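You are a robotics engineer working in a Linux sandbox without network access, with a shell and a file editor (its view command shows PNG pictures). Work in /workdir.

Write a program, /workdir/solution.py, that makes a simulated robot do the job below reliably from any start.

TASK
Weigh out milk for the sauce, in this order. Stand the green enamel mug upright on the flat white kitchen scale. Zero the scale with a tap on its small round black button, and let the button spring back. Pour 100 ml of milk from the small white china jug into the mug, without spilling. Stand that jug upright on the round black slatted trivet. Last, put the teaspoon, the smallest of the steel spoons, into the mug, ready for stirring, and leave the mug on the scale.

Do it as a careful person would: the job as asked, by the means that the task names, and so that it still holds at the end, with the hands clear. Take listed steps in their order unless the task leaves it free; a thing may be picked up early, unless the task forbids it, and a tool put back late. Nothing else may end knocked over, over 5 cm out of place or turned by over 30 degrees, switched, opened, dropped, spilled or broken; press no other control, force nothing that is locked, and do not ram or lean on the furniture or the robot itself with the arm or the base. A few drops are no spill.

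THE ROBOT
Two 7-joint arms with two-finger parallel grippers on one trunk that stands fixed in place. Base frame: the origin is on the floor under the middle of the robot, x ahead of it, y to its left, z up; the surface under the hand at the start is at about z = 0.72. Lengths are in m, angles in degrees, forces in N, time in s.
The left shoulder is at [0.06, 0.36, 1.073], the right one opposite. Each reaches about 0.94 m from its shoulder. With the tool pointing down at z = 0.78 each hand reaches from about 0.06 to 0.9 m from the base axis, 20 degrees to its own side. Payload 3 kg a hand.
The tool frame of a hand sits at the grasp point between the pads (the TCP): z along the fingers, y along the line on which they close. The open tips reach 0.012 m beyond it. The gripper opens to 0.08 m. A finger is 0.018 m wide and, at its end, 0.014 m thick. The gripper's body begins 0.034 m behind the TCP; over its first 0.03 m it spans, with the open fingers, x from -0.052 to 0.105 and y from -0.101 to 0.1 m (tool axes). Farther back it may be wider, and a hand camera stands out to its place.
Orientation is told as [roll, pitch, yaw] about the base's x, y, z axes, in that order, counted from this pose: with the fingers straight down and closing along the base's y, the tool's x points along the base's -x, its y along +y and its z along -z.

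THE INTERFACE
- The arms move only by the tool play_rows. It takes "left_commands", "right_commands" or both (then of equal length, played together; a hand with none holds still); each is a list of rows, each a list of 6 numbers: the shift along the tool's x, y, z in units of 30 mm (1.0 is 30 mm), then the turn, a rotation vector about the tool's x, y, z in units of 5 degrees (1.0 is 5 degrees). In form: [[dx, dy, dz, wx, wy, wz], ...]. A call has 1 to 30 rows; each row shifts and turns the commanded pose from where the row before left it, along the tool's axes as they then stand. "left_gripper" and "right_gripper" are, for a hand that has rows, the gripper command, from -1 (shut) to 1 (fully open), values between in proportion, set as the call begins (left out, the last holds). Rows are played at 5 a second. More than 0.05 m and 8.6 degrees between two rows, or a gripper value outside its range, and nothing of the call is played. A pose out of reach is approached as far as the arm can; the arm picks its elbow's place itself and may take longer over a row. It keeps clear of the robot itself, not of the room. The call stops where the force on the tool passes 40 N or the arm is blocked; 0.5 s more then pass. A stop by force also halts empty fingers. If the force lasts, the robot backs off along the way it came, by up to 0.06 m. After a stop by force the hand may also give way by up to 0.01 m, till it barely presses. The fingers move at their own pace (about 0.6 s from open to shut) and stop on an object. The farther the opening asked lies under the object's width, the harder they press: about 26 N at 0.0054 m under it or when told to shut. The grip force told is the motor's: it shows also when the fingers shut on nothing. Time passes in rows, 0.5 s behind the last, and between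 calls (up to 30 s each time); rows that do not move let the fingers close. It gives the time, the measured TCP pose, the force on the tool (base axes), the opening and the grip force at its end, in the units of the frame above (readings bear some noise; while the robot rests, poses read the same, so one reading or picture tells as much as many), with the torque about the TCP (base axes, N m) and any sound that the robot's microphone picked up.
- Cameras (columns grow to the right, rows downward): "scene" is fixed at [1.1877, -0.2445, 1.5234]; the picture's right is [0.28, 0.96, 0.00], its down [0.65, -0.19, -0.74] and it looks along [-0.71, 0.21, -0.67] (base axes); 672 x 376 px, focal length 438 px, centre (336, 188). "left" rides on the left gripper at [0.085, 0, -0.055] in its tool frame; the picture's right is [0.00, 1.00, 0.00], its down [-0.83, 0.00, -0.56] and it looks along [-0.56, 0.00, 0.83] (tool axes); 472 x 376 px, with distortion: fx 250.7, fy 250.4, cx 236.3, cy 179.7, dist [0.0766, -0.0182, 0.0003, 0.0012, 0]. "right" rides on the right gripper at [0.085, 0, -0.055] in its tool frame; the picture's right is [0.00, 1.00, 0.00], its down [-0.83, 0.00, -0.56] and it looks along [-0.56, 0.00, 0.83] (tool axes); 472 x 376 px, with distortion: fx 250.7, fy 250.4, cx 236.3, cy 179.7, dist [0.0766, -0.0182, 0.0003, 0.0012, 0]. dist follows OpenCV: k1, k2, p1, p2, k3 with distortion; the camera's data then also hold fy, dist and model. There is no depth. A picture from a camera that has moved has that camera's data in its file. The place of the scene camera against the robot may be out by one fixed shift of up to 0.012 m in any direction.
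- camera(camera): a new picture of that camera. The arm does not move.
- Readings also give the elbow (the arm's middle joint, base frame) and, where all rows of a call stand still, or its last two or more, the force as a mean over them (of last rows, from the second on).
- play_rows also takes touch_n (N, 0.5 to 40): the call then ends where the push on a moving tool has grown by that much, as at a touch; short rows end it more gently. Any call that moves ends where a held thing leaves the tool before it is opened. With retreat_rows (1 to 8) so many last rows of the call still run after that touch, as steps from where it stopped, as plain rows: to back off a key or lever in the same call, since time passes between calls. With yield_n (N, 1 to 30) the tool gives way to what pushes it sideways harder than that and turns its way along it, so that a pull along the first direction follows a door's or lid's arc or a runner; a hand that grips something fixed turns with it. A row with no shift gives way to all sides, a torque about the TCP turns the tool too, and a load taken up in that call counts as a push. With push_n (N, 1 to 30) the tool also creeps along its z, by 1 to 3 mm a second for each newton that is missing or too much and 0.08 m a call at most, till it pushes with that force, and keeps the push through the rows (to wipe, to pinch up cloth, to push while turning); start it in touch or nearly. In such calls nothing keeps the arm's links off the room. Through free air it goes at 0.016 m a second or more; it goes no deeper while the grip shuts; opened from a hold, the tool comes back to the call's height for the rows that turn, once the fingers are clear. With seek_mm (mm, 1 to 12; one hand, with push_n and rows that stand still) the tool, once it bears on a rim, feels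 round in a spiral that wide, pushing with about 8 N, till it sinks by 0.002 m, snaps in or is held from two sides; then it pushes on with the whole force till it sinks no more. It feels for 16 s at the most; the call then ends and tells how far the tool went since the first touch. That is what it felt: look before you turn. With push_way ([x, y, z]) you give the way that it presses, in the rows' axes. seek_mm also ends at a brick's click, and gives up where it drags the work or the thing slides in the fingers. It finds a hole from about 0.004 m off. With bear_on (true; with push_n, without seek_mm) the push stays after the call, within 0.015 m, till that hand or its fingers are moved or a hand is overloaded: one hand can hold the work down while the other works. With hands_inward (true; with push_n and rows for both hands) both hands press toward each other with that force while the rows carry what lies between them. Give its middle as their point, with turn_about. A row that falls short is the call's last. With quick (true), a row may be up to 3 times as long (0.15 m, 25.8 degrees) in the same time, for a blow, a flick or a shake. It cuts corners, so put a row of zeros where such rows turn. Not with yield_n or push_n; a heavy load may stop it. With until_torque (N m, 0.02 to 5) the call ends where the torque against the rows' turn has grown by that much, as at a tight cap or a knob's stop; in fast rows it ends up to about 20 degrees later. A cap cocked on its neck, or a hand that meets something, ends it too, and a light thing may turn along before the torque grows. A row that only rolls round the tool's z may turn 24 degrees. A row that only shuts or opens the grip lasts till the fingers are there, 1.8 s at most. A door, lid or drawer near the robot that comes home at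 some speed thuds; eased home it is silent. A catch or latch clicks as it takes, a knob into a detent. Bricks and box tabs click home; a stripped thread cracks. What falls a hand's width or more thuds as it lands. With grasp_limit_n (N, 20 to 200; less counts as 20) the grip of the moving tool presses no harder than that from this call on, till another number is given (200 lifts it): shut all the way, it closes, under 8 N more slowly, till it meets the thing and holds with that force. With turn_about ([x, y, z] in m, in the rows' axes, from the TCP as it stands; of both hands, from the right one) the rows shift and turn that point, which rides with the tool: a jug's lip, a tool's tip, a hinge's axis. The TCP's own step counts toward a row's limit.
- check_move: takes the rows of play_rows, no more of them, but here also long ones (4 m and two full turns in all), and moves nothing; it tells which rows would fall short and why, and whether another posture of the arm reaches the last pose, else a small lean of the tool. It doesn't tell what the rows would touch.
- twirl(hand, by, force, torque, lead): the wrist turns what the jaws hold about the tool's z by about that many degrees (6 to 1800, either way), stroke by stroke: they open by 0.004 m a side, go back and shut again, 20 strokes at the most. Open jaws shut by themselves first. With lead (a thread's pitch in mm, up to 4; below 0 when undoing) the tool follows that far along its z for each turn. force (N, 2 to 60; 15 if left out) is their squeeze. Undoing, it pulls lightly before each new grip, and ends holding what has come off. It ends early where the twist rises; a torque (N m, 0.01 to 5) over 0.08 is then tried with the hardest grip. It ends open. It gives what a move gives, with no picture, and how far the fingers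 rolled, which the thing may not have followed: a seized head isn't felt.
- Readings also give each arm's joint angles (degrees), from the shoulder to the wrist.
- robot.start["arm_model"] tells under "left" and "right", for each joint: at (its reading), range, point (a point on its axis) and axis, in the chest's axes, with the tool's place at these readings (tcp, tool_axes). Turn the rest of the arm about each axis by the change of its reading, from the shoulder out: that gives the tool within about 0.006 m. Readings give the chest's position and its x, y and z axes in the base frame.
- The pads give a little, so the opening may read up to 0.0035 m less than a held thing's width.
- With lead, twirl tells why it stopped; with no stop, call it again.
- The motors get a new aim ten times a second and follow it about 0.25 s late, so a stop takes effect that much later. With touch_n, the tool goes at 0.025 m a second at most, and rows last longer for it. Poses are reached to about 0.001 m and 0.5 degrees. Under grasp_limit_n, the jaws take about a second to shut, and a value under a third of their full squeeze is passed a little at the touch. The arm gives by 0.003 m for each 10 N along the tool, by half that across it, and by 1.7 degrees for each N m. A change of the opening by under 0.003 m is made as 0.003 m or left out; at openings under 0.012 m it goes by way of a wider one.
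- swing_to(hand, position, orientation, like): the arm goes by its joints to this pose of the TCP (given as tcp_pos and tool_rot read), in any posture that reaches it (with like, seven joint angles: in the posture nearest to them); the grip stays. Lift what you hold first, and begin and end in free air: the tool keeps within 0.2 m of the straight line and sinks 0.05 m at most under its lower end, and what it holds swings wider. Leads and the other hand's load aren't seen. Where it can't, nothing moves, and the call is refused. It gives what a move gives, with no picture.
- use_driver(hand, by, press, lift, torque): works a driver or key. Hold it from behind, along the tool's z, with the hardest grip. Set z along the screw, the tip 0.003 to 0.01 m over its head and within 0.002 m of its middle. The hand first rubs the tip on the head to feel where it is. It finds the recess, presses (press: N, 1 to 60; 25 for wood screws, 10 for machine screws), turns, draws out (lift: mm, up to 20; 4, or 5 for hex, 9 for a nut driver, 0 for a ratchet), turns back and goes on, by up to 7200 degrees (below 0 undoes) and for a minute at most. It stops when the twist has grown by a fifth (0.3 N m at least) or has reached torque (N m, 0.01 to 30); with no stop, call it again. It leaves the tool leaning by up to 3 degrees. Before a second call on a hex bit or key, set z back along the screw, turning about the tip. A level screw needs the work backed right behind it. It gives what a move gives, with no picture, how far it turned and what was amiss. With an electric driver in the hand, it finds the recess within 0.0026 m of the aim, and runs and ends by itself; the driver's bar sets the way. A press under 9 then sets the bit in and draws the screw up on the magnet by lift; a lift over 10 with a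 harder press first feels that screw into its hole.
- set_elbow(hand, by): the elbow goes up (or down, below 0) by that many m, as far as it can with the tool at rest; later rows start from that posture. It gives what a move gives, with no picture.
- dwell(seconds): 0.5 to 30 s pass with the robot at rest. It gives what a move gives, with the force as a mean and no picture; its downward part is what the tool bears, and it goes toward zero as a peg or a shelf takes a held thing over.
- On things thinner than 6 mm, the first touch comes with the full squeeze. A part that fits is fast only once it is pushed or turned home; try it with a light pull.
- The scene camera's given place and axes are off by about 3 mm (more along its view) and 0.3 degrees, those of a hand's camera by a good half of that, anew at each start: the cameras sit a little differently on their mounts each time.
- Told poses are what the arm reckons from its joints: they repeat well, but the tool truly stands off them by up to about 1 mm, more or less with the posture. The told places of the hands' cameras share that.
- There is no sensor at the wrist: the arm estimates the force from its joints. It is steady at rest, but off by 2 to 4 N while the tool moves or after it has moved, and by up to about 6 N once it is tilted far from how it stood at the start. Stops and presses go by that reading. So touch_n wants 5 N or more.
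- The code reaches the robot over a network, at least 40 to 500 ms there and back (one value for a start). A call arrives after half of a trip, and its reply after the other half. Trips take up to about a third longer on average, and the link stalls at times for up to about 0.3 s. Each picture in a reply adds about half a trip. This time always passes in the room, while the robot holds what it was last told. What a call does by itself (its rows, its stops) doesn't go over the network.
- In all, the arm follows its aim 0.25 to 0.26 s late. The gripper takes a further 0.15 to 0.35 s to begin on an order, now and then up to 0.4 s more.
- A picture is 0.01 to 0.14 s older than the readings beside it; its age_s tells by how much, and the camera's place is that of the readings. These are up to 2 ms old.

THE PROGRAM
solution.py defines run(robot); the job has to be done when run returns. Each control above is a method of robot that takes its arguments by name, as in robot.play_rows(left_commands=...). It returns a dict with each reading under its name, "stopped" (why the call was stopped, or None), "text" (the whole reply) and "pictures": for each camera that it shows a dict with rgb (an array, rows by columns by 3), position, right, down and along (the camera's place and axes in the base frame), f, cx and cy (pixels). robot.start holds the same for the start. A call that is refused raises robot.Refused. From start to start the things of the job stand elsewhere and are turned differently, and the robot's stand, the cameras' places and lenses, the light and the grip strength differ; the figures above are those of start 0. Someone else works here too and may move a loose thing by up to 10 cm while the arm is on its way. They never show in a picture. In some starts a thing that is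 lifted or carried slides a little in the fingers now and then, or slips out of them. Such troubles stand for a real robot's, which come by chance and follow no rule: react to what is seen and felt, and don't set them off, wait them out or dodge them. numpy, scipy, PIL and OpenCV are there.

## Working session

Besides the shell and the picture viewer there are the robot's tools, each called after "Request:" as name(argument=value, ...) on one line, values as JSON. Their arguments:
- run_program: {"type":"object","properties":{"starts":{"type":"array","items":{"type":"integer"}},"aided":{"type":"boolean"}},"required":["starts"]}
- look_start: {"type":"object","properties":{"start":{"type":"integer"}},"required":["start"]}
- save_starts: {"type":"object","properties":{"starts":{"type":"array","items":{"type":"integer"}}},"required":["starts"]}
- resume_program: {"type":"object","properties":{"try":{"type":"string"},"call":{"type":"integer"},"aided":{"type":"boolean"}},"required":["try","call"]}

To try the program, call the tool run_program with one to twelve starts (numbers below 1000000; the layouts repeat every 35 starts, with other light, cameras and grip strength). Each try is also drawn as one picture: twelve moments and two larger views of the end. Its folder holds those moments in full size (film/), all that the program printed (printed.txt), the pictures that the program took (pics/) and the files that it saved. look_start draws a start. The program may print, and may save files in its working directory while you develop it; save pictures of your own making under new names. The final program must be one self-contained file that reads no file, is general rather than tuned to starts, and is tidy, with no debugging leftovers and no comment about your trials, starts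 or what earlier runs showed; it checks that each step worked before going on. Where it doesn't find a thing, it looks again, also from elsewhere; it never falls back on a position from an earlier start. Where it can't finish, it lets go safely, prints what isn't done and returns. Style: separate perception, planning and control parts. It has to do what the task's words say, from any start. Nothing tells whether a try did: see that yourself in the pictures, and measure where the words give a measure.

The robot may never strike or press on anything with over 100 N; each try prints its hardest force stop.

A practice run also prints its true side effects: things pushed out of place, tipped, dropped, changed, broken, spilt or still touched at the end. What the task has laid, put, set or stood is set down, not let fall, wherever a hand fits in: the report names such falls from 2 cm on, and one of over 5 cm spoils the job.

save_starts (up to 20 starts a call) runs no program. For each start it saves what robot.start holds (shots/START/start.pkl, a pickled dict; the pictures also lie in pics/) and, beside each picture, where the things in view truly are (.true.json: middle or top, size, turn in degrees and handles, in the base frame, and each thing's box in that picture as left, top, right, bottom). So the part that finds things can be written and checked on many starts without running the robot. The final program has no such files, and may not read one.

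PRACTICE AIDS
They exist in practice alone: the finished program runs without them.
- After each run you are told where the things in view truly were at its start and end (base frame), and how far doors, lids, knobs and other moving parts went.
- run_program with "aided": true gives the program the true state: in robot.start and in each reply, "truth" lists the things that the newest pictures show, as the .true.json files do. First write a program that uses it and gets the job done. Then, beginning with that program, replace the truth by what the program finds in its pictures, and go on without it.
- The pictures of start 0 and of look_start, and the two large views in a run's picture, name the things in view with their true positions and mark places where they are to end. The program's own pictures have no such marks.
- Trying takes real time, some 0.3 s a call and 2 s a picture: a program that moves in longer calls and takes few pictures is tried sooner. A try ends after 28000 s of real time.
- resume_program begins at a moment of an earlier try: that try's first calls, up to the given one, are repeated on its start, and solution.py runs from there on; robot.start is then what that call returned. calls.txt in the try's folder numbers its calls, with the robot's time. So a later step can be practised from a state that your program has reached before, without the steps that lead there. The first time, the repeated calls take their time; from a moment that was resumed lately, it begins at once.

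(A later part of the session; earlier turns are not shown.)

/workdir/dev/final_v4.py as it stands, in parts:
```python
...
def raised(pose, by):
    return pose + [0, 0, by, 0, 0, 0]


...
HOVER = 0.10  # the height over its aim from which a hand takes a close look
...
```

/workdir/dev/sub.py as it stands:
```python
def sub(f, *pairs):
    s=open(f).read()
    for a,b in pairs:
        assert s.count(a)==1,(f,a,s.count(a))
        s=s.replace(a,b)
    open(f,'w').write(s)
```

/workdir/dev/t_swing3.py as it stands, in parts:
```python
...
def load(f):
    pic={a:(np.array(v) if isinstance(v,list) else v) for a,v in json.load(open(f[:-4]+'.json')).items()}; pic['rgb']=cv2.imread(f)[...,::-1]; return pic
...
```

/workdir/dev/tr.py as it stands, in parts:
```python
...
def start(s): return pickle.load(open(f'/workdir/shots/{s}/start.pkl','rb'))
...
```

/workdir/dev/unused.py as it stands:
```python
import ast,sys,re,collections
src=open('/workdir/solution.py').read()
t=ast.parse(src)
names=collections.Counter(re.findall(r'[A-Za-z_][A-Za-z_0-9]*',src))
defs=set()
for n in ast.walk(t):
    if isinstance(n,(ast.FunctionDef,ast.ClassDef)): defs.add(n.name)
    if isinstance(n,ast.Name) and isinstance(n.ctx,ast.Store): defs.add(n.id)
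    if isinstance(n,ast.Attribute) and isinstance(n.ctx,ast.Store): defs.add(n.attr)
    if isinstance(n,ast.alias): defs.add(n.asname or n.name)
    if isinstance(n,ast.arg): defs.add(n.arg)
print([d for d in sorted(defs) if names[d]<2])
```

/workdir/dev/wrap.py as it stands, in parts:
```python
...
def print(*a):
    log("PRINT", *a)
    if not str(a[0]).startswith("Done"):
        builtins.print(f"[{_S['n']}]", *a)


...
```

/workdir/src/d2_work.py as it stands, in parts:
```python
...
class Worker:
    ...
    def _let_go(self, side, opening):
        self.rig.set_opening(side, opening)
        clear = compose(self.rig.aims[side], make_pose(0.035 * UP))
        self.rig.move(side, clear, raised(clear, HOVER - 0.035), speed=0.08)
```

```bash
cd /workdir && grep -o "right_tcp_pos: .*" runs/050_start1047/printed.txt | cut -c1-700; python - <<'EOF'
import pickle,glob
f=sorted(glob.glob('shots/*/start.pkl'))[0]
s=pickle.load(open(f,'rb'))
for j in s['arm_model']['right']['joints'] if isinstance(s['arm_model']['right'],dict) and 'joints' in s['arm_model']['right'] else [s['arm_model']['right']]:
    print(j)
EOF
cat src/c_plan.py
```

```text
right_tcp_pos: [0.3703, -0.4045, 0
{'at': [17.77, 0.87, 7.65, 108.97, -0.12, 70.15, 25.47], 'range': [[-164.0, 164.0], [-99.0, 99.0], [-164.0, 164.0], [6.0, 174.0], [-164.0, 164.0], [-33.0, 179.0], [-209.0, 119.0]], 'point': [[0.06, -0.36, 0.0], [0.06, -0.36, 0.0], [0.0646, -0.3585, 0.316], [0.1391, -0.3231, 0.3147], [0.4906, -0.156, 0.2621], [0.4906, -0.156, 0.2621], [0.5701, -0.1182, 0.1551]], 'axis': [[0.0, 0.0, 1.0], [-0.3051, 0.9523, 0.0], [0.0144, 0.0046, 0.9999], [-0.4292, 0.9032, 0.002], [0.8494, 0.4043, -0.3392], [-0.4298, 0.9029, 0.0001], [0.0003, 0.0002, -1.0]], 'slides': [False, False, False, False, False, False, False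], 'tcp': [0.5701, -0.1181, 0.0551], 'tool_axes': [[-1.0, 0.0003, -0.0003], [0.0003, 1.0, 0.0002], [0.0003, 0.0002, -1.0]]}
# ======================================================================================
# Planning
# ======================================================================================

TRAVEL_HEIGHT = 1.0  # free moves of an empty hand begin and end this high
HOVER = 0.10  # the height over its aim from which a hand takes a close look
CLUTTER_TOP = TABLE + 0.105  # the arm's links stay above this
# Spheres (x, y, z, radius) that enclose a hand and its wrist.
HAND_SPHERES = np.array(
    [(0, y, z, 0.036) for y in (-0.085, -0.043, 0, 0.043, 0.085) for z in (0.055, 0.092)]
    + [(0.035, 0, 0.062, 0.032), (-0.087, 0, 0.06, 0.028), (-0.05, 0, 0.08, 0.016),
       (0, 0.048, 0.008, 0.024), (0, -0.048, 0.008, 0.024), (0, 0, 0.14, 0.06), (0, 0, 0.215, 0.056)])
LINK_RADII = np.array([0.06, 0.055, 0.055, 0.08, 0.065, 0.065, 0.08, 0.07])
ARM_RADII = np.r_[HAND_SPHERES[:, 3], LINK_RADII]
WRIST = len(HAND_SPHERES) - 2  # the first of the spheres behind the gripper

Option = namedtuple("Option", "cost path choice")  # a path of hand poses and what it stands for
Plan = namedtuple("Plan", "cost side path joints choice")
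# The hand's pose in the thing's frame before and after the fingers shut, and the widths that mean a hold.
Grip = namedtuple("Grip", "cost hand hold opening widths")
Goal = namedtuple("Goal", "cost poses lets_go", defaults=[True])  # the thing's poses from its arrival on


class Arm:
    """Kinematics of one arm, for many postures (rows of joint angles in radians) at once."""

    def __init__(self, model, chest, chest_axes):
        self.rest = np.radians(model["at"])
        self.low, self.high = np.radians(model["range"]).T
        self.points = np.array(model["point"]) @ chest_axes + chest
        self.spins = np.array(model["axis"]) @ chest_axes
        self.spins /= np.linalg.norm(self.spins, axis=1, keepdims=True)
        self.tcp = np.array(model["tcp"]) @ chest_axes + chest
        self.hand_axes = (np.array(model["tool_axes"]) @ chest_axes).T @ TOOL_AXES
        self.cross = np.array([np.cross(np.eye(3), spin) for spin in self.spins])
        self.shoulder = self.points[1]
        self.outward = np.sign(self.shoulder[1])

    def frames(self, joints):
        """TCP, hand axes, and each joint's point and axis."""
        turn, shift = np.tile(np.eye(3), (len(joints), 1, 1)), np.zeros((len(joints), 3))
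        points, spins = np.empty((2, len(joints), 7, 3))
        for i, cross in enumerate(self.cross):
            points[:, i], spins[:, i] = turn @ self.points[i] + shift, turn @ self.spins[i]
            angle = (joints[:, i] - self.rest[i])[:, None, None]
            turn = turn @ (np.eye(3) + np.sin(angle) * cross + (1 - np.cos(angle)) * (cross @ cross))
            shift = points[:, i] - turn @ self.points[i]
        return turn @ self.tcp + shift, turn @ self.hand_axes, points, spins

    def pose(self, posture):
        tcp, hand, *_ = self.frames(posture[None])
        return pose_from(tcp[0], hand[0])

    def solve(self, joints, poses, rounds, damping):
        """Move each posture toward its pose by the least joint motion; also give the error left."""
        target = axes(poses)
        for _ in range(rounds):
            tcp, hand, points, spins = self.frames(joints)
            twist = Rotation.from_matrix(target @ hand.transpose(0, 2, 1)).as_rotvec()
            error = np.hstack([poses[:, :3] - tcp, 0.3 * twist])
            jacobian = np.concatenate([np.cross(spins, tcp[:, None] - points), 0.3 * spins], 2)
            gram = jacobian.transpose(0, 2, 1) @ jacobian + damping ** 2 * np.eye(6)
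            step = (jacobian @ np.linalg.solve(gram, error[..., None]))[..., 0]
            step *= 0.4 / np.maximum(np.abs(step).max(1, keepdims=True), 0.4)
            joints = np.clip(joints + step, self.low, self.high)
        return joints, np.abs(error).max(1)

    def postures(self, poses):
        """Distinct postures that reach the poses, and the index of the pose that each reaches."""
        seeds = np.radians([(-swivel * 0.8, 20, swivel, 110, forearm, 40, wrist) for swivel, forearm, wrist
                            in product((0, -35, 35, -75, 75), (0, -110, 110), (-140, -45, 50))])
        owner = np.repeat(np.arange(len(poses)), len(seeds))
        joints = np.tile(seeds, (len(poses), 1))
        joints[:, 0] += self.spins[0, 2] * np.radians(bearing((poses[owner, :3] - self.shoulder).T))
        joints, error = self.solve(joints, poses[owner], 20, 0.02)
        joints, owner = joints[error < 1e-3], owner[error < 1e-3]
        keep = np.unique(np.c_[owner, np.round(joints[:, ::2] / 0.5)], axis=0, return_index=True)[1]
        return joints[keep], owner[keep]

    def spheres(self, joints):
        """Centres of the spheres that enclose hand and arm, in the order of ARM_RADII."""
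        tcp, hand, points, spins = self.frames(joints)
        elbow, wrist, across = points[:, 3], points[:, 4], 0.07 * spins[:, 5]
        links = [wrist, wrist + across, wrist - across]
        links += [wrist + share * (elbow - wrist) for share in (0.25, 0.5, 0.75, 1)]
        links.append((elbow + self.shoulder) / 2)
        return np.hstack([tcp[:, None] + HAND_SPHERES[:, :3] @ hand.transpose(0, 2, 1), np.stack(links, 1)])

    def entry(self, pose):
        """Where a path to the pose begins: high above it, at an easy distance from the shoulder."""
        distance = flat_distance(pose, self.shoulder)
        outward = (np.clip(distance, 0.38, 0.74) - distance) * heading(bearing(pose[:3] - self.shoulder))
        return at_height(pose, max(pose[2], TRAVEL_HEIGHT)) + np.r_[outward, 0, 0, 0]

    def stretch(self, poses):
        """Least distance from the shoulder to the wrist with the hand at these poses."""
        up = axes(poses)[..., 2]
        gap = self.shoulder - poses[..., :3] - 0.207 * up
        along = (gap * up).sum(-1)
        return np.hypot(along, np.linalg.norm(gap - along[..., None] * up, axis=-1) - 0.088)

    def strain(self, joints, others):
        """Cost of postures: joint limits, a straight elbow, and nearness to room and other arm."""
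        def excess(value, free, span):
            return np.maximum(0, (value - free) / span) ** 2

        centres = self.spheres(joints)
        links, elbow = centres[:, -len(LINK_RADII):], centres[:, -2]
        slack = np.degrees(np.minimum(joints - self.low, self.high - joints).min(1))
        gap = (np.linalg.norm(centres[:, 4::2, None] - others, axis=3)
               - ARM_RADII[4::2, None] - ARM_RADII).min((1, 2))
        beside = centres[:, WRIST:] - self.shoulder * [1, -1, 1]
        beside[..., 2] = np.maximum(beside[..., 2], 0)
        pillar_gap = (np.linalg.norm(beside, axis=2) - ARM_RADII[WRIST:]).min(1)  # to the other arm's base axis
        side = elbow[:, 1] * self.outward
        return (excess(-slack, -18, 5) + excess(-np.degrees(joints[:, 3]), -55, 8)
                + excess(-(links[..., 2] - LINK_RADII).min(1), -CLUTTER_TOP - 0.02, 0.007)
                + excess(-gap, -0.04, 0.012) + excess(-pillar_gap, -0.18, 0.013) + excess(side, 0.52, 0.035)
                + excess(-side - np.maximum(elbow[:, 0], 0), -0.26, 0.03)
                + 0.3 * excess(np.abs(side - abs(self.shoulder[1])), 0, 0.2)
                + excess(-elbow[:, 2], -self.shoulder[2] - 0.06, 0.04))


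def leg_steps(paths, step=0.05, turn=12.0):
    change = np.abs(np.diff(paths, axis=-2))
    steps = np.maximum(np.linalg.norm(change[..., :3], axis=-1) / step, change[..., 3:].max(-1) / turn)
    return np.maximum(1, np.ceil(steps.reshape(-1, steps.shape[-1]).max(0))).astype(int)


class Planner:
    """Chooses grips, paths and postures for the two arms."""

    MAX_STRETCH = 0.7155
    MAX_STRAIN = 9.0

    def __init__(self, start):
        chest, chest_axes = np.array(start["chest position"]), np.array(start["chest axes"])
        self.arms = {side: Arm(start["arm_model"][side], chest, chest_axes) for side in SIDES}
        self.shoulders = [arm.shoulder for arm in self.arms.values()]
        self.failures = []  # plans that came to nothing; others like them cost more
        self.parks = {side: self.rank(side, [Option(0, np.array([self.park_pose(side)] * 2), None)],
                                      np.full((len(ARM_RADII), 3), 9.0))[0] for side in SIDES}

    def park_pose(self, side):
        outward = self.arms[side].outward
        return make_pose((0.36, 0.45 * outward, 1.13), roll=-20 * outward, pitch=14)

    def parked_other(self, side):
        other = other_side(side)
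        return self.arms[other].spheres(self.parks[other].joints[:1])[0]

    def rank(self, side, options, others=None, joints=None, limit=40):
        """The options that the arm can follow, best first, each with its postures on the way.

        With joints the paths go on from that posture; otherwise the first posture is chosen too.
        """
        arm = self.arms[side]
        others = self.parked_other(side) if others is None else others
        if not options:
            return []
        paths = np.array([option.path for option in options])
        stretch = arm.stretch(paths[:, 1:]).max(1)
        costs = np.array([option.cost for option in options], float)
        for aim in (failure.path[1] for failure in self.failures if failure.side == side):
            apart = np.linalg.norm(paths[:, 1, :3] - aim[:3], axis=1) / 0.03
            costs += 4 * np.exp(-apart ** 2 - (angle_between(aim, paths[:, 1]) / 30) ** 2)
        order = np.argsort(costs + 150 * np.maximum(0, stretch - 0.70))
        order = order[stretch[order] < self.MAX_STRETCH]
        for first in range(0, min(len(order), 8 * limit), limit):
            batch = order[first:first + limit]
            if joints is None:
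                start, owner = arm.postures(paths[batch, 0])
            else:
                start, owner = np.tile(joints, (len(batch), 1)), np.arange(len(batch))
            owner, strain, tracks = self._follow(arm, start, batch[owner], paths, others, joints is None)
            plans = {}
            totals = costs[owner] + strain
            for i in np.argsort(totals):
                _, path, choice = options[owner[i]]
                plans.setdefault(owner[i], Plan(totals[i], side, path, tracks[i], choice))
            if plans:
                return list(plans.values())
        return []

    def _follow(self, arm, joints, owner, paths, others, free_start):
        """Track the paths as the robot does and keep the postures that get through."""
        if not len(owner):
            return owner, np.zeros(0), None
        worst = arm.strain(joints, others)
        allowed = np.full(len(owner), self.MAX_STRAIN) if free_start else np.maximum(self.MAX_STRAIN, worst + 2)
        tracks = joints[:, None]
        for leg, steps in enumerate(leg_steps(paths[np.unique(owner)])):
            for share in np.arange(1, steps + 1) / steps:
                poses = paths[owner, leg] * (1 - share) + paths[owner, leg + 1] * share
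                joints, error = arm.solve(joints, poses, 3, 0.005)
                worst = np.maximum(worst, arm.strain(joints, others))
                keep = (error < 0.002) & (worst < allowed)
                joints, owner, worst, allowed, tracks = (a[keep] for a in (joints, owner, worst, allowed, tracks))
                if not len(owner):
                    return owner, worst, None
            tracks = np.hstack([tracks, joints[:, None]])
        return owner, worst, tracks

    def swings(self, side, start, end, others):
        """The postures through which an arm gets to the end, directly or by a detour; none if it cannot."""
        arm = self.arms[side]
        if self._can_swing(arm, [start, end], others):
            return [end]
        shifts = [(0, 0, 0.12), (0.1, 0, 0.2), (0, 0.2 * arm.outward, 0)]
        for share, shift in product((0.5, 0.7, 0.3), shifts):
            between = start + share * (end - start)
            between = arm.solve(between[None], arm.pose(between)[None] + np.r_[shift, 0, 0, 0], 8, 0.02)[0][0]
            if self._can_swing(arm, [start, between, end], others):
                return [between, end]
        return []

    @staticmethod
    def _can_swing(arm, postures, others):
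        """Whether the straight ways between the postures stay high and clear of the other arm."""
        centres = arm.spheres(np.vstack([np.linspace(a, b, 15) for a, b in zip(postures, postures[1:])]))
        gaps = np.linalg.norm(centres[:, :, None] - others, axis=3) - ARM_RADII[:, None] - ARM_RADII
        lowest = (centres[..., 2] - ARM_RADII).min(1)
        return (gaps.min() > 0.01 and lowest.min() > min(CLUTTER_TOP + 0.08, lowest[[0, -1]].min() - 0.01)
                and (np.abs(centres[..., 1]) + ARM_RADII).max() < 0.76)

    def _carries(self, side, kind, hand, hold, goals, relief):
        """Options for carrying a thing to a goal, and for rising from there if it is let go."""
        thing = compose(hand, invert(hold))
        for goal in goals:
            ending, goal_cost = list(compose(np.array(goal.poses), hold)), goal.cost
            if goal.lets_go:
                goal_cost += crowding(relief, ending[-1])
                ending.append(self.arms[side].entry(ending[-1]))
            for cost, way in carrying_ways(kind, thing, goal.poses[0], relief):
                yield Option(goal_cost + cost, [*compose(way, hold), *ending], goal)

    def hauls(self, kind, thing, grips, goals, relief):
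        """Plans, for either arm, for taking a thing from where it lies to one of the goals."""
        plans, grasps = [], [compose(thing, grip.hand) for grip in grips]
        for side, arm in self.arms.items():
            approaches = [Option(grip.cost, np.array([arm.entry(grasp), raised(grasp, HOVER), grasp]), grip)
                          for grip, grasp in zip(grips, grasps)]
            options = []
            for approach in self.rank(side, approaches, limit=80)[:12 if kind == "mug" else 5]:
                grip = approach.choice
                carries = self._carries(side, kind, approach.path[-1], grip.hold, goals(side, grip.hold), relief)
                options += [Option(grip.cost + cost, unwrapped([*approach.path, *path]), grip)
                            for cost, path, _ in carries]
            plans += self.rank(side, options)
        return sorted(plans, key=lambda plan: plan.cost)

    def stopovers(self, onward, thing, relief):
        """Goals on the bare table from which the onward plans exist, each at the cost of those."""
        def remoteness(spot):
            return flat_distance(spot, thing) + 3 * max(flat_distance(spot, arm.shoulder) for arm in self.arms.values())

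        spots, goals = [], []
        for spot in sorted(relief.free_spots(0.085), key=remoteness):
            if len(spots) < 4 and len(goals) < 8 and all(flat_distance(spot, other) > 0.1 for other in spots):
                spots.append(spot)
                for yaw in range(0, 360, 60):
                    goals += [standing_goal(spot, yaw, plan.cost) for plan in onward(make_pose(spot, yaw=yaw))[:1]]
        return goals

    def deliver(self, side, kind, hand, hold, joints, goals, relief):
        """Plans for taking a thing that is in the hand to one of the goals."""
        options = [option._replace(path=unwrapped([hand, *option.path]))
                   for option in self._carries(side, kind, hand, hold, goals, relief)]
        return self.rank(side, options, joints=joints)

    def look(self, side, target, turns, distance, best_slant):
        """Plans for a view of the target from above."""
        toward = bearing(target - self.arms[side].shoulder)
        options = []
        for turn, slant in product(turns, (10, 25, 40, 52)):
            pose = view_pose(target, toward + turn, slant, distance)
            pose = at_height(pose, max(pose[2], CLUTTER_TOP + 0.075))
            cost = abs(turn) / 80 + abs(slant - best_slant) / 30
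            options.append(Option(cost, np.array([self.arms[side].entry(pose), pose]), None))
        return self.rank(side, options)

    def watch(self, pour, scale, mug):
        """Plans for the other hand to see the display, unhidden, and the mug all through a pour."""
        side, pourer = other_side(pour.side), self.arms[pour.side]
        tracks = pourer.spheres(pour.joints[-len(POUR_TILTS) - 1:])
        blockers = np.vstack([tracks.reshape(-1, 3), to_world(mug, [(0, 0, 0.02), (0, 0, 0.06), (0.055, 0, 0.045)])])
        radii = np.r_[np.tile(ARM_RADII, len(tracks)), 0.047, 0.049, 0.027]
        display = to_world(scale, SCALE_DISPLAY)
        corners = to_world(scale, SCALE_DISPLAY + np.array(list(product((-1, 1), (-1, 1), (0,)))) * [*DISPLAY_HALF, 0])
        options = []
        for around, slant, distance in product(range(0, 360, 15), (20, 30, 40, 50, 58), (0.17, 0.21, 0.25, 0.30)):
            back = heading(around) * np.sin(np.radians(slant)) + UP * np.cos(np.radians(slant))
            rays = (display + distance * back - corners)[:, None]
            offsets = blockers - corners[:, None]
            nearest = np.clip((offsets * rays).sum(2) / (rays ** 2).sum(2), 0, 1)[..., None] * rays
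            view_gap = (np.linalg.norm(offsets - nearest, axis=2) - radii).min()
            if view_gap < 0.004:
                continue
            for spin, aside in product(range(0, 360, 45), (0, 20)):
                pose = view_pose(display, around + 180, slant, distance, spin, aside)
                mug_cut = out_of_picture(pose, mug[:3] + 0.02 * UP)
                centres = to_world(pose, HAND_SPHERES[:, :3])
                gap = (np.linalg.norm(centres[:, None] - blockers, axis=2) - radii - HAND_SPHERES[:, 3:]).min()
                lowest = (centres[:, 2] - HAND_SPHERES[:, 3]).min()
                if gap > 0.03 and lowest > CLUTTER_TOP and tilt_of(pose) < 72 and mug_cut < 0.25:
                    away = pose + np.r_[0.07 * heading(bearing(pose[:3] - mug[:3])) + 0.07 * UP, 0, 0, 0]
                    cost = (12 * distance / np.cos(np.radians(slant)) + 40 * max(0, 0.06 - gap)
                            + 60 * max(0, 0.015 - view_gap) + tilt_of(pose) / 60 + 4 * mug_cut)
                    options.append(Option(cost, np.array([self.arms[side].entry(away), away, pose]), None))
        arm = self.arms[side]
        return [plan for plan in self.rank(side, options, tracks[0])
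                if (np.linalg.norm(arm.spheres(plan.joints[-1:])[0][:, None] - blockers, axis=2)
                    - radii - ARM_RADII[:, None]).min() > 0.02]

    def tap(self, side, scale, relief):
        """Plans for pressing the scale's button with the shut fingertips."""
        button = to_world(scale, SCALE_BUTTON)
        toward = bearing(button - self.arms[side].shoulder)
        options = []
        for yaw, pitch, roll in product(range(-180, 180, 10), (-14, 0, 14, 28), (-18, -11, 0, 11, 18)):
            pose = make_pose((0, 0, 0), roll, pitch, yaw)
            tip = np.array([0.006 * np.sign(pitch), -0.008 * np.sign(roll), -FINGER_REACH])
            pose[:3] = button - axes(pose) @ tip
            gap = relief.gap(to_world(raised(pose, -0.003), HAND_BODY))
            cost = (abs(wrap(yaw - toward)) / 120 + abs(pitch) / 20 + abs(roll) / 20
                    + 150 * max(0, 0.012 - gap) + 400 * max(0, -gap))
            options.append(Option(cost, np.array([self.arms[side].entry(pose), pose]), None))
        return self.rank(side, options)


def other_side(side):
    return SIDES[1 - SIDES.index(side)]


def view_pose(target, yaw, slant, distance, spin=0, aside=0):
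    """Hand pose whose camera sees the target along a line slanted from the vertical toward yaw.

    The camera is spun about that line, and tipped so that the target shows aside of the fingers.
    """
    line = axes(make_pose((0, 0, 0), pitch=-slant, yaw=yaw))
    hand = line @ axes(make_pose((0, 0, 0), pitch=CAMERA_SLANT - aside, yaw=spin))
    return pose_from(target + distance * line[:, 2] - hand @ CAMERA_PLACE, hand)


def out_of_picture(pose, point):
    """How far, in focal lengths, a point lies outside the middle of the picture that a hand takes."""
    down, right, back = to_world(invert(compose(pose, make_pose(CAMERA_PLACE, pitch=-CAMERA_SLANT))), point)
    return max(0, down / back - 0.5, -down / back - 0.35, abs(right / back) - 0.65)


def carrying_ways(kind, thing, arrival, relief):
    """Costs and poses of the ways that keep a thing just clear of what it passes, turning it either way round."""
    shortest = wrap(arrival[5] - thing[5])
    for turn in (shortest, shortest - 360 * np.sign(shortest)):
        if abs(turn) < 335:
            turning = np.linspace(thing, at_yaw(arrival, thing[5] + turn), Relief.ROUTE_LEGS + 1)
            lowest = (axes(turning)[:, 2] @ SOLIDS[kind].T).min(1, keepdims=True)
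            for cost, points in relief.routes(kind, tuple(thing[:3]), tuple(arrival[:3])):
                yield cost + abs(turn) / 150, np.c_[points - lowest * UP, turning[:, 3:]]


def crowding(relief, hand, opening=None):
    """Cost of a hand pose for coming near the things around it; the fingers count if their opening is given."""
    points = to_world(hand, HAND_BODY if opening is None else np.vstack([HAND_BODY, finger_points(opening)]))
    gap = relief.gap(np.maximum(points, (-1, -1, TABLE + 0.008)))
    return 100 * max(0, 0.008 - gap) + 400 * max(0, -gap)


def mug_grips(mug, relief):
    """Pinches of the mug's wall from above, away from the handle."""
    grips = []
    for around, quarter, pitch in product(range(60, 301, 30), (-90, 90), (0, -20, 20, -33, 33, -42, 42)):
        depth = np.interp(abs(pitch), (20, 42), (0.016, 0.006))
        hand = make_pose((MUG_WALL - 0.001) * heading(around) + (MUG_HEIGHT - depth) * UP, 0, pitch, around + quarter)
        cost = (pitch / 17) ** 2 + crowding(relief, compose(mug, hand), 0.04)
        grips.append(Grip(cost, hand, hand, 0.04, (0.0015, 0.009)))
    return grips


def jug_grips(jug, relief, pitches=(0,), facings=(-34, 34)):
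    """The narrowest part of the neck from above, so that the jug hangs under the grip.

    For a pour the pads close askew to the axis of the tilt, which keeps the jug from swinging between them.
    """
    hands = [make_pose((0, 0, 0.086), 0, pitch, facing) for pitch, facing in product(pitches, facings)]
    return [Grip(abs(hand[4]) / 12 + abs(hand[5]) / 180, hand, hand, FULL_OPENING, (0.057, 0.0625)) for hand in hands]


def spoon_grips(spoon, relief, places=(-0.022, -0.032), leans=(10, 20, 30, 40), skews=(0,)):
    """Pinches across the spoon where it stands off the table, with both fingertips reaching below it.

    The hand leans toward the handle's end, and never so that its camera looks along the table.
    A pinch that is askew to the handle turns the spoon into line as it shuts. A rolled hand
    touches the table lightly with its lower finger, so that it sinks as that finger comes in.
    """
    grips = []
    for x, lean, facing, roll, skew in product(places, leans, (0, 180), (0, -8, 8, -15, 15), skews):
        half, height = (np.interp(x, SPOON_PROFILE[:, 0], column) for column in SPOON_PROFILE.T[1:])
        pitch, opening = lean if facing else -lean, 0.022 + 2 * half + 0.018 * abs(np.tan(np.radians(skew)))
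        if pitch >= -10 and height > 0.0025 + opening * abs(np.sin(np.radians(roll))):
            pinch = make_pose((-FINGER_REACH * np.sin(np.radians(lean)), 0, 0), roll, pitch, facing)
            pinch[2] = (-0.001 if roll else 0.001) - to_world(pinch, finger_points(opening))[:, 2].min()
            hand, hold = (compose(make_pose((x, 0, 0), yaw=yaw), pinch) for yaw in (skew, 0))
            cost = (abs(pitch - 25) / 30 + abs(roll) / 6 + 3 * bool(skew) + 12 * half * abs(skew)
                    + 40 * abs(x - places[0]) + crowding(relief, compose(spoon, hand), opening))
            grips.append(Grip(cost, hand, hold, opening, (0.0005, 2 * half + 0.006)))
    return grips


# The grips that will do for moving a thing from one place to another.
ANY_GRIPS = {"mug": mug_grips, "jug": partial(jug_grips, pitches=(0, -18, 18), facings=(0, 180)),
             "spoon": partial(spoon_grips, places=(-0.01, -0.032, 0.012, 0.046), leans=range(-30, 31, 10),
                              skews=(0, -20, 20, -40, 40, -55, 55))}


def standing_goal(position, yaw, cost=0.0):
    return Goal(cost, [make_pose(position + 0.025 * UP, yaw=yaw), make_pose(position, yaw=yaw)])


def mug_goals(scale, shoulders):
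    """On the pan within reach of a pour, with the handle away from the button and from the jug's side."""
    place = to_world(scale, SCALE_PAN - [0.008, 0, 0])
    shoulder = min(shoulders, key=lambda point: flat_distance(point, place))
    place += np.clip(flat_distance(shoulder, place) - 0.79, 0, 0.022) * heading(bearing(shoulder - place))
    return [standing_goal(place, scale[5] + turn, abs(turn - 120) / 60) for turn in (105, 120, 135)]


def trivet_goals(trivet, shoulder):
    """In the trivet's middle, or a little toward where the arm reaches more easily."""
    aside = 0.028 * np.sign(0.55 - flat_distance(trivet, shoulder)) * heading(bearing(trivet[:3] - shoulder))
    return [standing_goal(trivet[:3] + TRIVET_HEIGHT * UP + share * aside, yaw, 2 * share)
            for yaw, share in product(range(0, 360, 30), (0, 1))]


POUR_TILTS = (22, 30, 38, 46, 56, 66, 76)
MAX_TILT = 82


def pour_pose(mug, yaw, tilt, hold):
    """The jug's pose with its lip over the mug, as low as jug and hand can go without touching."""
    pose = make_pose((0, 0, 0), pitch=tilt, yaw=yaw)
    lip = mug[:3] - np.interp(tilt, (22, 40), (0.002, 0.017)) * heading(yaw)
    pose[:3] = lip - axes(pose) @ JUG_LIP
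    points = to_world(pose, np.vstack([SOLIDS["jug"], to_world(hold, np.vstack([HAND_BODY, finger_points(0.06)]))]))
    outside = np.maximum(0, flat_distance(points.T, mug) - MUG_RIM - 0.005)
    return raised(pose, (mug[2] + MUG_HEIGHT + 0.011 - 2 * outside - points[:, 2]).max())


def pour_goals(mug, hold, shoulder):
    """Pours in the direction of the shoulder, which keeps the wrist within reach."""
    home = bearing(shoulder - mug[:3])
    goals = []
    for aside in range(-60, 61, 12):
        yaw = home + aside
        if abs(wrap(yaw + 180 - mug[5])) > 45:
            inward = np.clip(flat_distance(mug, shoulder) - 0.77, 0, 0.1) * heading(home)
            ready = make_pose(mug[:3] + inward + (MUG_HEIGHT + 0.022) * UP, yaw=yaw)
            goals.append(Goal((aside / 40) ** 2, [ready] + [pour_pose(mug, yaw, t, hold) for t in POUR_TILTS], False))
    return goals


SPOON_RELEASE = 0.018  # the opening that lets the spoon go in the mug's mouth


def spoon_goals(mug, hold, clearing):
    """Bowl down at the mug's bottom, handle slanting up over the opposite side of the rim.

    The spoon gets its slant over the clearing, from where it goes level to above the mug's mouth.
    """
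    goals = []
    hand = to_world(hold, np.vstack([HAND_BODY, finger_points(SPOON_RELEASE)]))
    for slope in (56, 62, 68, 74):
        pose = make_pose((0, 0, 0), pitch=slope)
        points = to_world(pose, SOLIDS["spoon"])
        sunk = points[points[:, 2] < points[:, 2].min() + MUG_HEIGHT]
        room = np.sqrt((MUG_WALL - 0.007) ** 2 - sunk[:, 1] ** 2)
        pose[:3] = (room - sunk[:, 0]).min(), 0, MUG_FLOOR + 0.002 - points[:, 2].min()
        height = clearing[2] - points[:, 2].min()
        around = to_world(pose, hand)
        gap = np.hypot(np.hypot(around[:, 0], around[:, 1]) - MUG_WALL, np.maximum(0, around[:, 2] - MUG_HEIGHT)).min()
        if gap > 0.0105:
            inside = (slope - 56) / 20 + 200 * max(0, 0.016 - gap)
            for yaw in range(0, 360, 20):
                rest = compose(make_pose(mug[:3], yaw=yaw), pose)
                ready, above = (at_height(make_pose(place, pitch=slope, yaw=yaw), height)
                                for place in (clearing + 0.04 * heading(yaw), rest[:3] - 0.022 * heading(yaw)))
                goals.append(Goal(inside, [ready, above, rest]))
    return sorted(goals, key=lambda goal: goal.cost)[:36]
```

```bash
cd /workdir && cat > solution.py <<'EOF'
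def show(tag, r):
    print(tag, [r.get(k) for k in ("t", "right_tcp_pos", "right_force", "right_gripper_width", "right_grasp_force")], str(r.get("stopped"))[:90])
def run(robot):
    show("start", robot.start)
    for i in range(5):
        r = robot.play_rows(right_commands=[[0.0] * 6] * 4, right_gripper=1.0)
        show("open", r)
        if not r["stopped"]:
            break
    show("rise", robot.play_rows(right_commands=[[0, 0, -0.28, 0, 0, 0]] * 12, right_gripper=1.0))
EOF
```

```text
(no output)
```

Request:
resume_program(try="049_start1047", call=178)

```text
start 1047: the program ran to its end; ended at 312 s after 3 calls; force stops 2, the hardest at 40 N; side effects: none; picture: runs/053_start1047/film.png
truly, at the start (base frame, m): enamel mug middle [0.303, 0.116, 0.76], turned -108.0 degrees; kitchen scale pan top [0.643, 0.145, 0.738], turned -90.0 degrees; kitchen scale tare button middle [0.539, 0.09, 0.739], slid to -0.0 (shut 0.0, open 0.002); milk jug middle [0.295, -0.143, 0.77], turned 155.0 degrees; trivet top [0.374, -0.406, 0.738], turned 69.0 degrees; teaspoon middle [0.348, 0.259, 0.727], turned 134.0 degrees; salt dish middle [0.685, -0.22, 0.743], turned 180.0 degrees; bowl of boiled managu middle [0.655, -0.4, 0.76], turned 180.0 degrees; mortar middle [0.725, -0.075, 0.765], turned 180.0 degrees; lid middle [0.835, -0.465, 0.823], turned -100.0 degrees; groundnut bowl middle [0.575, -0.05, 0.754], turned 180.0 degrees; ladle middle [0.66, 0.4, 0.764], turned 180.0 degrees; serving spoon middle [0.66, 0.3, 0.731], turned 180.0 degrees; groundnut paste jar middle [0.835, -0.465, 0.775], turned -100.0 degrees
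truly, at the end (base frame, m): enamel mug middle [0.63, 0.156, 0.778], turned 117.0 degrees; kitchen scale tare button middle [0.539, 0.09, 0.739], slid to -0.0 (shut 0.0, open 0.002); milk jug middle [0.378, -0.419, 0.788], turned -60.0 degrees; trivet top [0.374, -0.406, 0.738], turned 69.0 degrees; teaspoon middle [0.348, 0.259, 0.727], turned 134.0 degrees; trivet middle [0.374, -0.406, 0.729], turned 69.0 degrees; bowl of boiled managu middle [0.655, -0.4, 0.76], turned 180.0 degrees; salt dish middle [0.685, -0.22, 0.743], turned 180.0 degrees; ladle middle [0.66, 0.4, 0.764], turned 180.0 degrees; groundnut bowl middle [0.575, -0.05, 0.754], turned 180.0 degrees
truly, parts that move: kitchen scale tare button slides from 0 (shut) to 2 (open) mm: -0 at the start, -0 to -0 on the way, -0 at the end
start [305.7, [0.3703, -0.4045, 0.8245], [-0.2, -0.7, -3.4], 0.0597, 36.2] stopped in row 12 (right hand): the force on the tool passed its limit at 40 N (the readin
open [306.6, [0.3701, -0.4043, 0.824], [-0.6, -0.8, -0.2], 0.0799, 0.1] stopped in row 1 (right hand): the force on the tool passed its limit at 40 N (the reading
open [308.4, [0.3702, -0.4041, 0.824], [-0.6, -0.8, -0.2], 0.0799, 0.0] None
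rise [311.4, [0.37, -0.4046, 0.9244], [-0.1, -0.2, -1.8], 0.0799, 0.1] None
```

```bash
cd /workdir && PYTHONPATH=dev python - <<'EOF'
from sub import sub
sub('src/d2_work.py',("raised(clear, HOVER - 0.035), speed=0.08)","raised(clear, HOVER - 0.035), speed=0.08, opening=opening)"))
EOF
./build.sh final && awk 'length>120' solution.py && python dev/unused.py && cp solution.py dev/final_v5.py && diff dev/final_v4.py dev/final_v5.py; cd dev; OMP_NUM_THREADS=1 python t_milk.py 049_ 2>&1 | tail -14
```

```text
1997 solution.py
[]
1402c1402,1407
<         self._call("play_rows", **{f"{side}_commands": [[0.0] * 6] * 4, f"{side}_gripper": self._order(opening)})
---
>         """Work the fingers, anew if a force stop halts them; give the width that they reach."""
>         order = {f"{side}_commands": [[0.0] * 6] * 4, f"{side}_gripper": self._order(opening)}
>         for _ in range(5):
>             if not self._call("play_rows", **order)["stopped"]:
>                 break
>             self.aims[side] = self.pose(side)
1757c1762
<         self.rig.move(side, clear, raised(clear, HOVER - 0.035), speed=0.08)
---
>         self.rig.move(side, clear, raised(clear, HOVER - 0.035), speed=0.08, opening=opening)
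049_start1046 [0, 140, 0, 3, 11, 23, 34, 49, 64, 79, 89, 96, 99, 101, 102, 126]
049_start1047 [140, 0, 2, 10, 21, 33, 48, 65, 80, 90, 96, 99, 101, 102]
049_start1048 [140, 0, 3, 11, 22, 35, 49, 64, 79, 88, 94, 98, 101, 102, 126]
049_start1049 [140, 0, 3, 14, 25, 40, 54, 70, 85, 94, 99, 101, 102, 126]
049_start1050 [0, 140, 0, 10, 21, 35, 48, 63, 80, 91, 97, 101, 102, 126]
049_start1051 [0, 140, 0, 3, 13, 24, 37, 53, 68, 83, 92, 98, 100, 102, 126]
049_start1053 [0, 140, 0, 3, 14, 25, 39, 53, 68, 85, 93, 98, 100, 101, 102, 103, 127]
049_start1054 [140, 0, 2, 10, 21, 34, 48, 63, 79, 89, 95, 99, 100, 102, 103, 127]
049_start1055 [0, 140, 0, 2, 11, 22, 35, 49, 64, 80, 90, 97, 99, 101, 102, 126]
049_start1056 [140, 0, 3, 13, 24, 37, 52, 68, 84, 92, 97, 99, 101, 102, 126]
049_start1063 [140, 0, 3, 14, 25, 39, 52, 67, 83, 93, 97, 99, 101, 102, 126]
049_start1067 [0, 140, 0, 2, 12, 23, 36, 50, 66, 81, 92, 98, 101, 102, 126]
```

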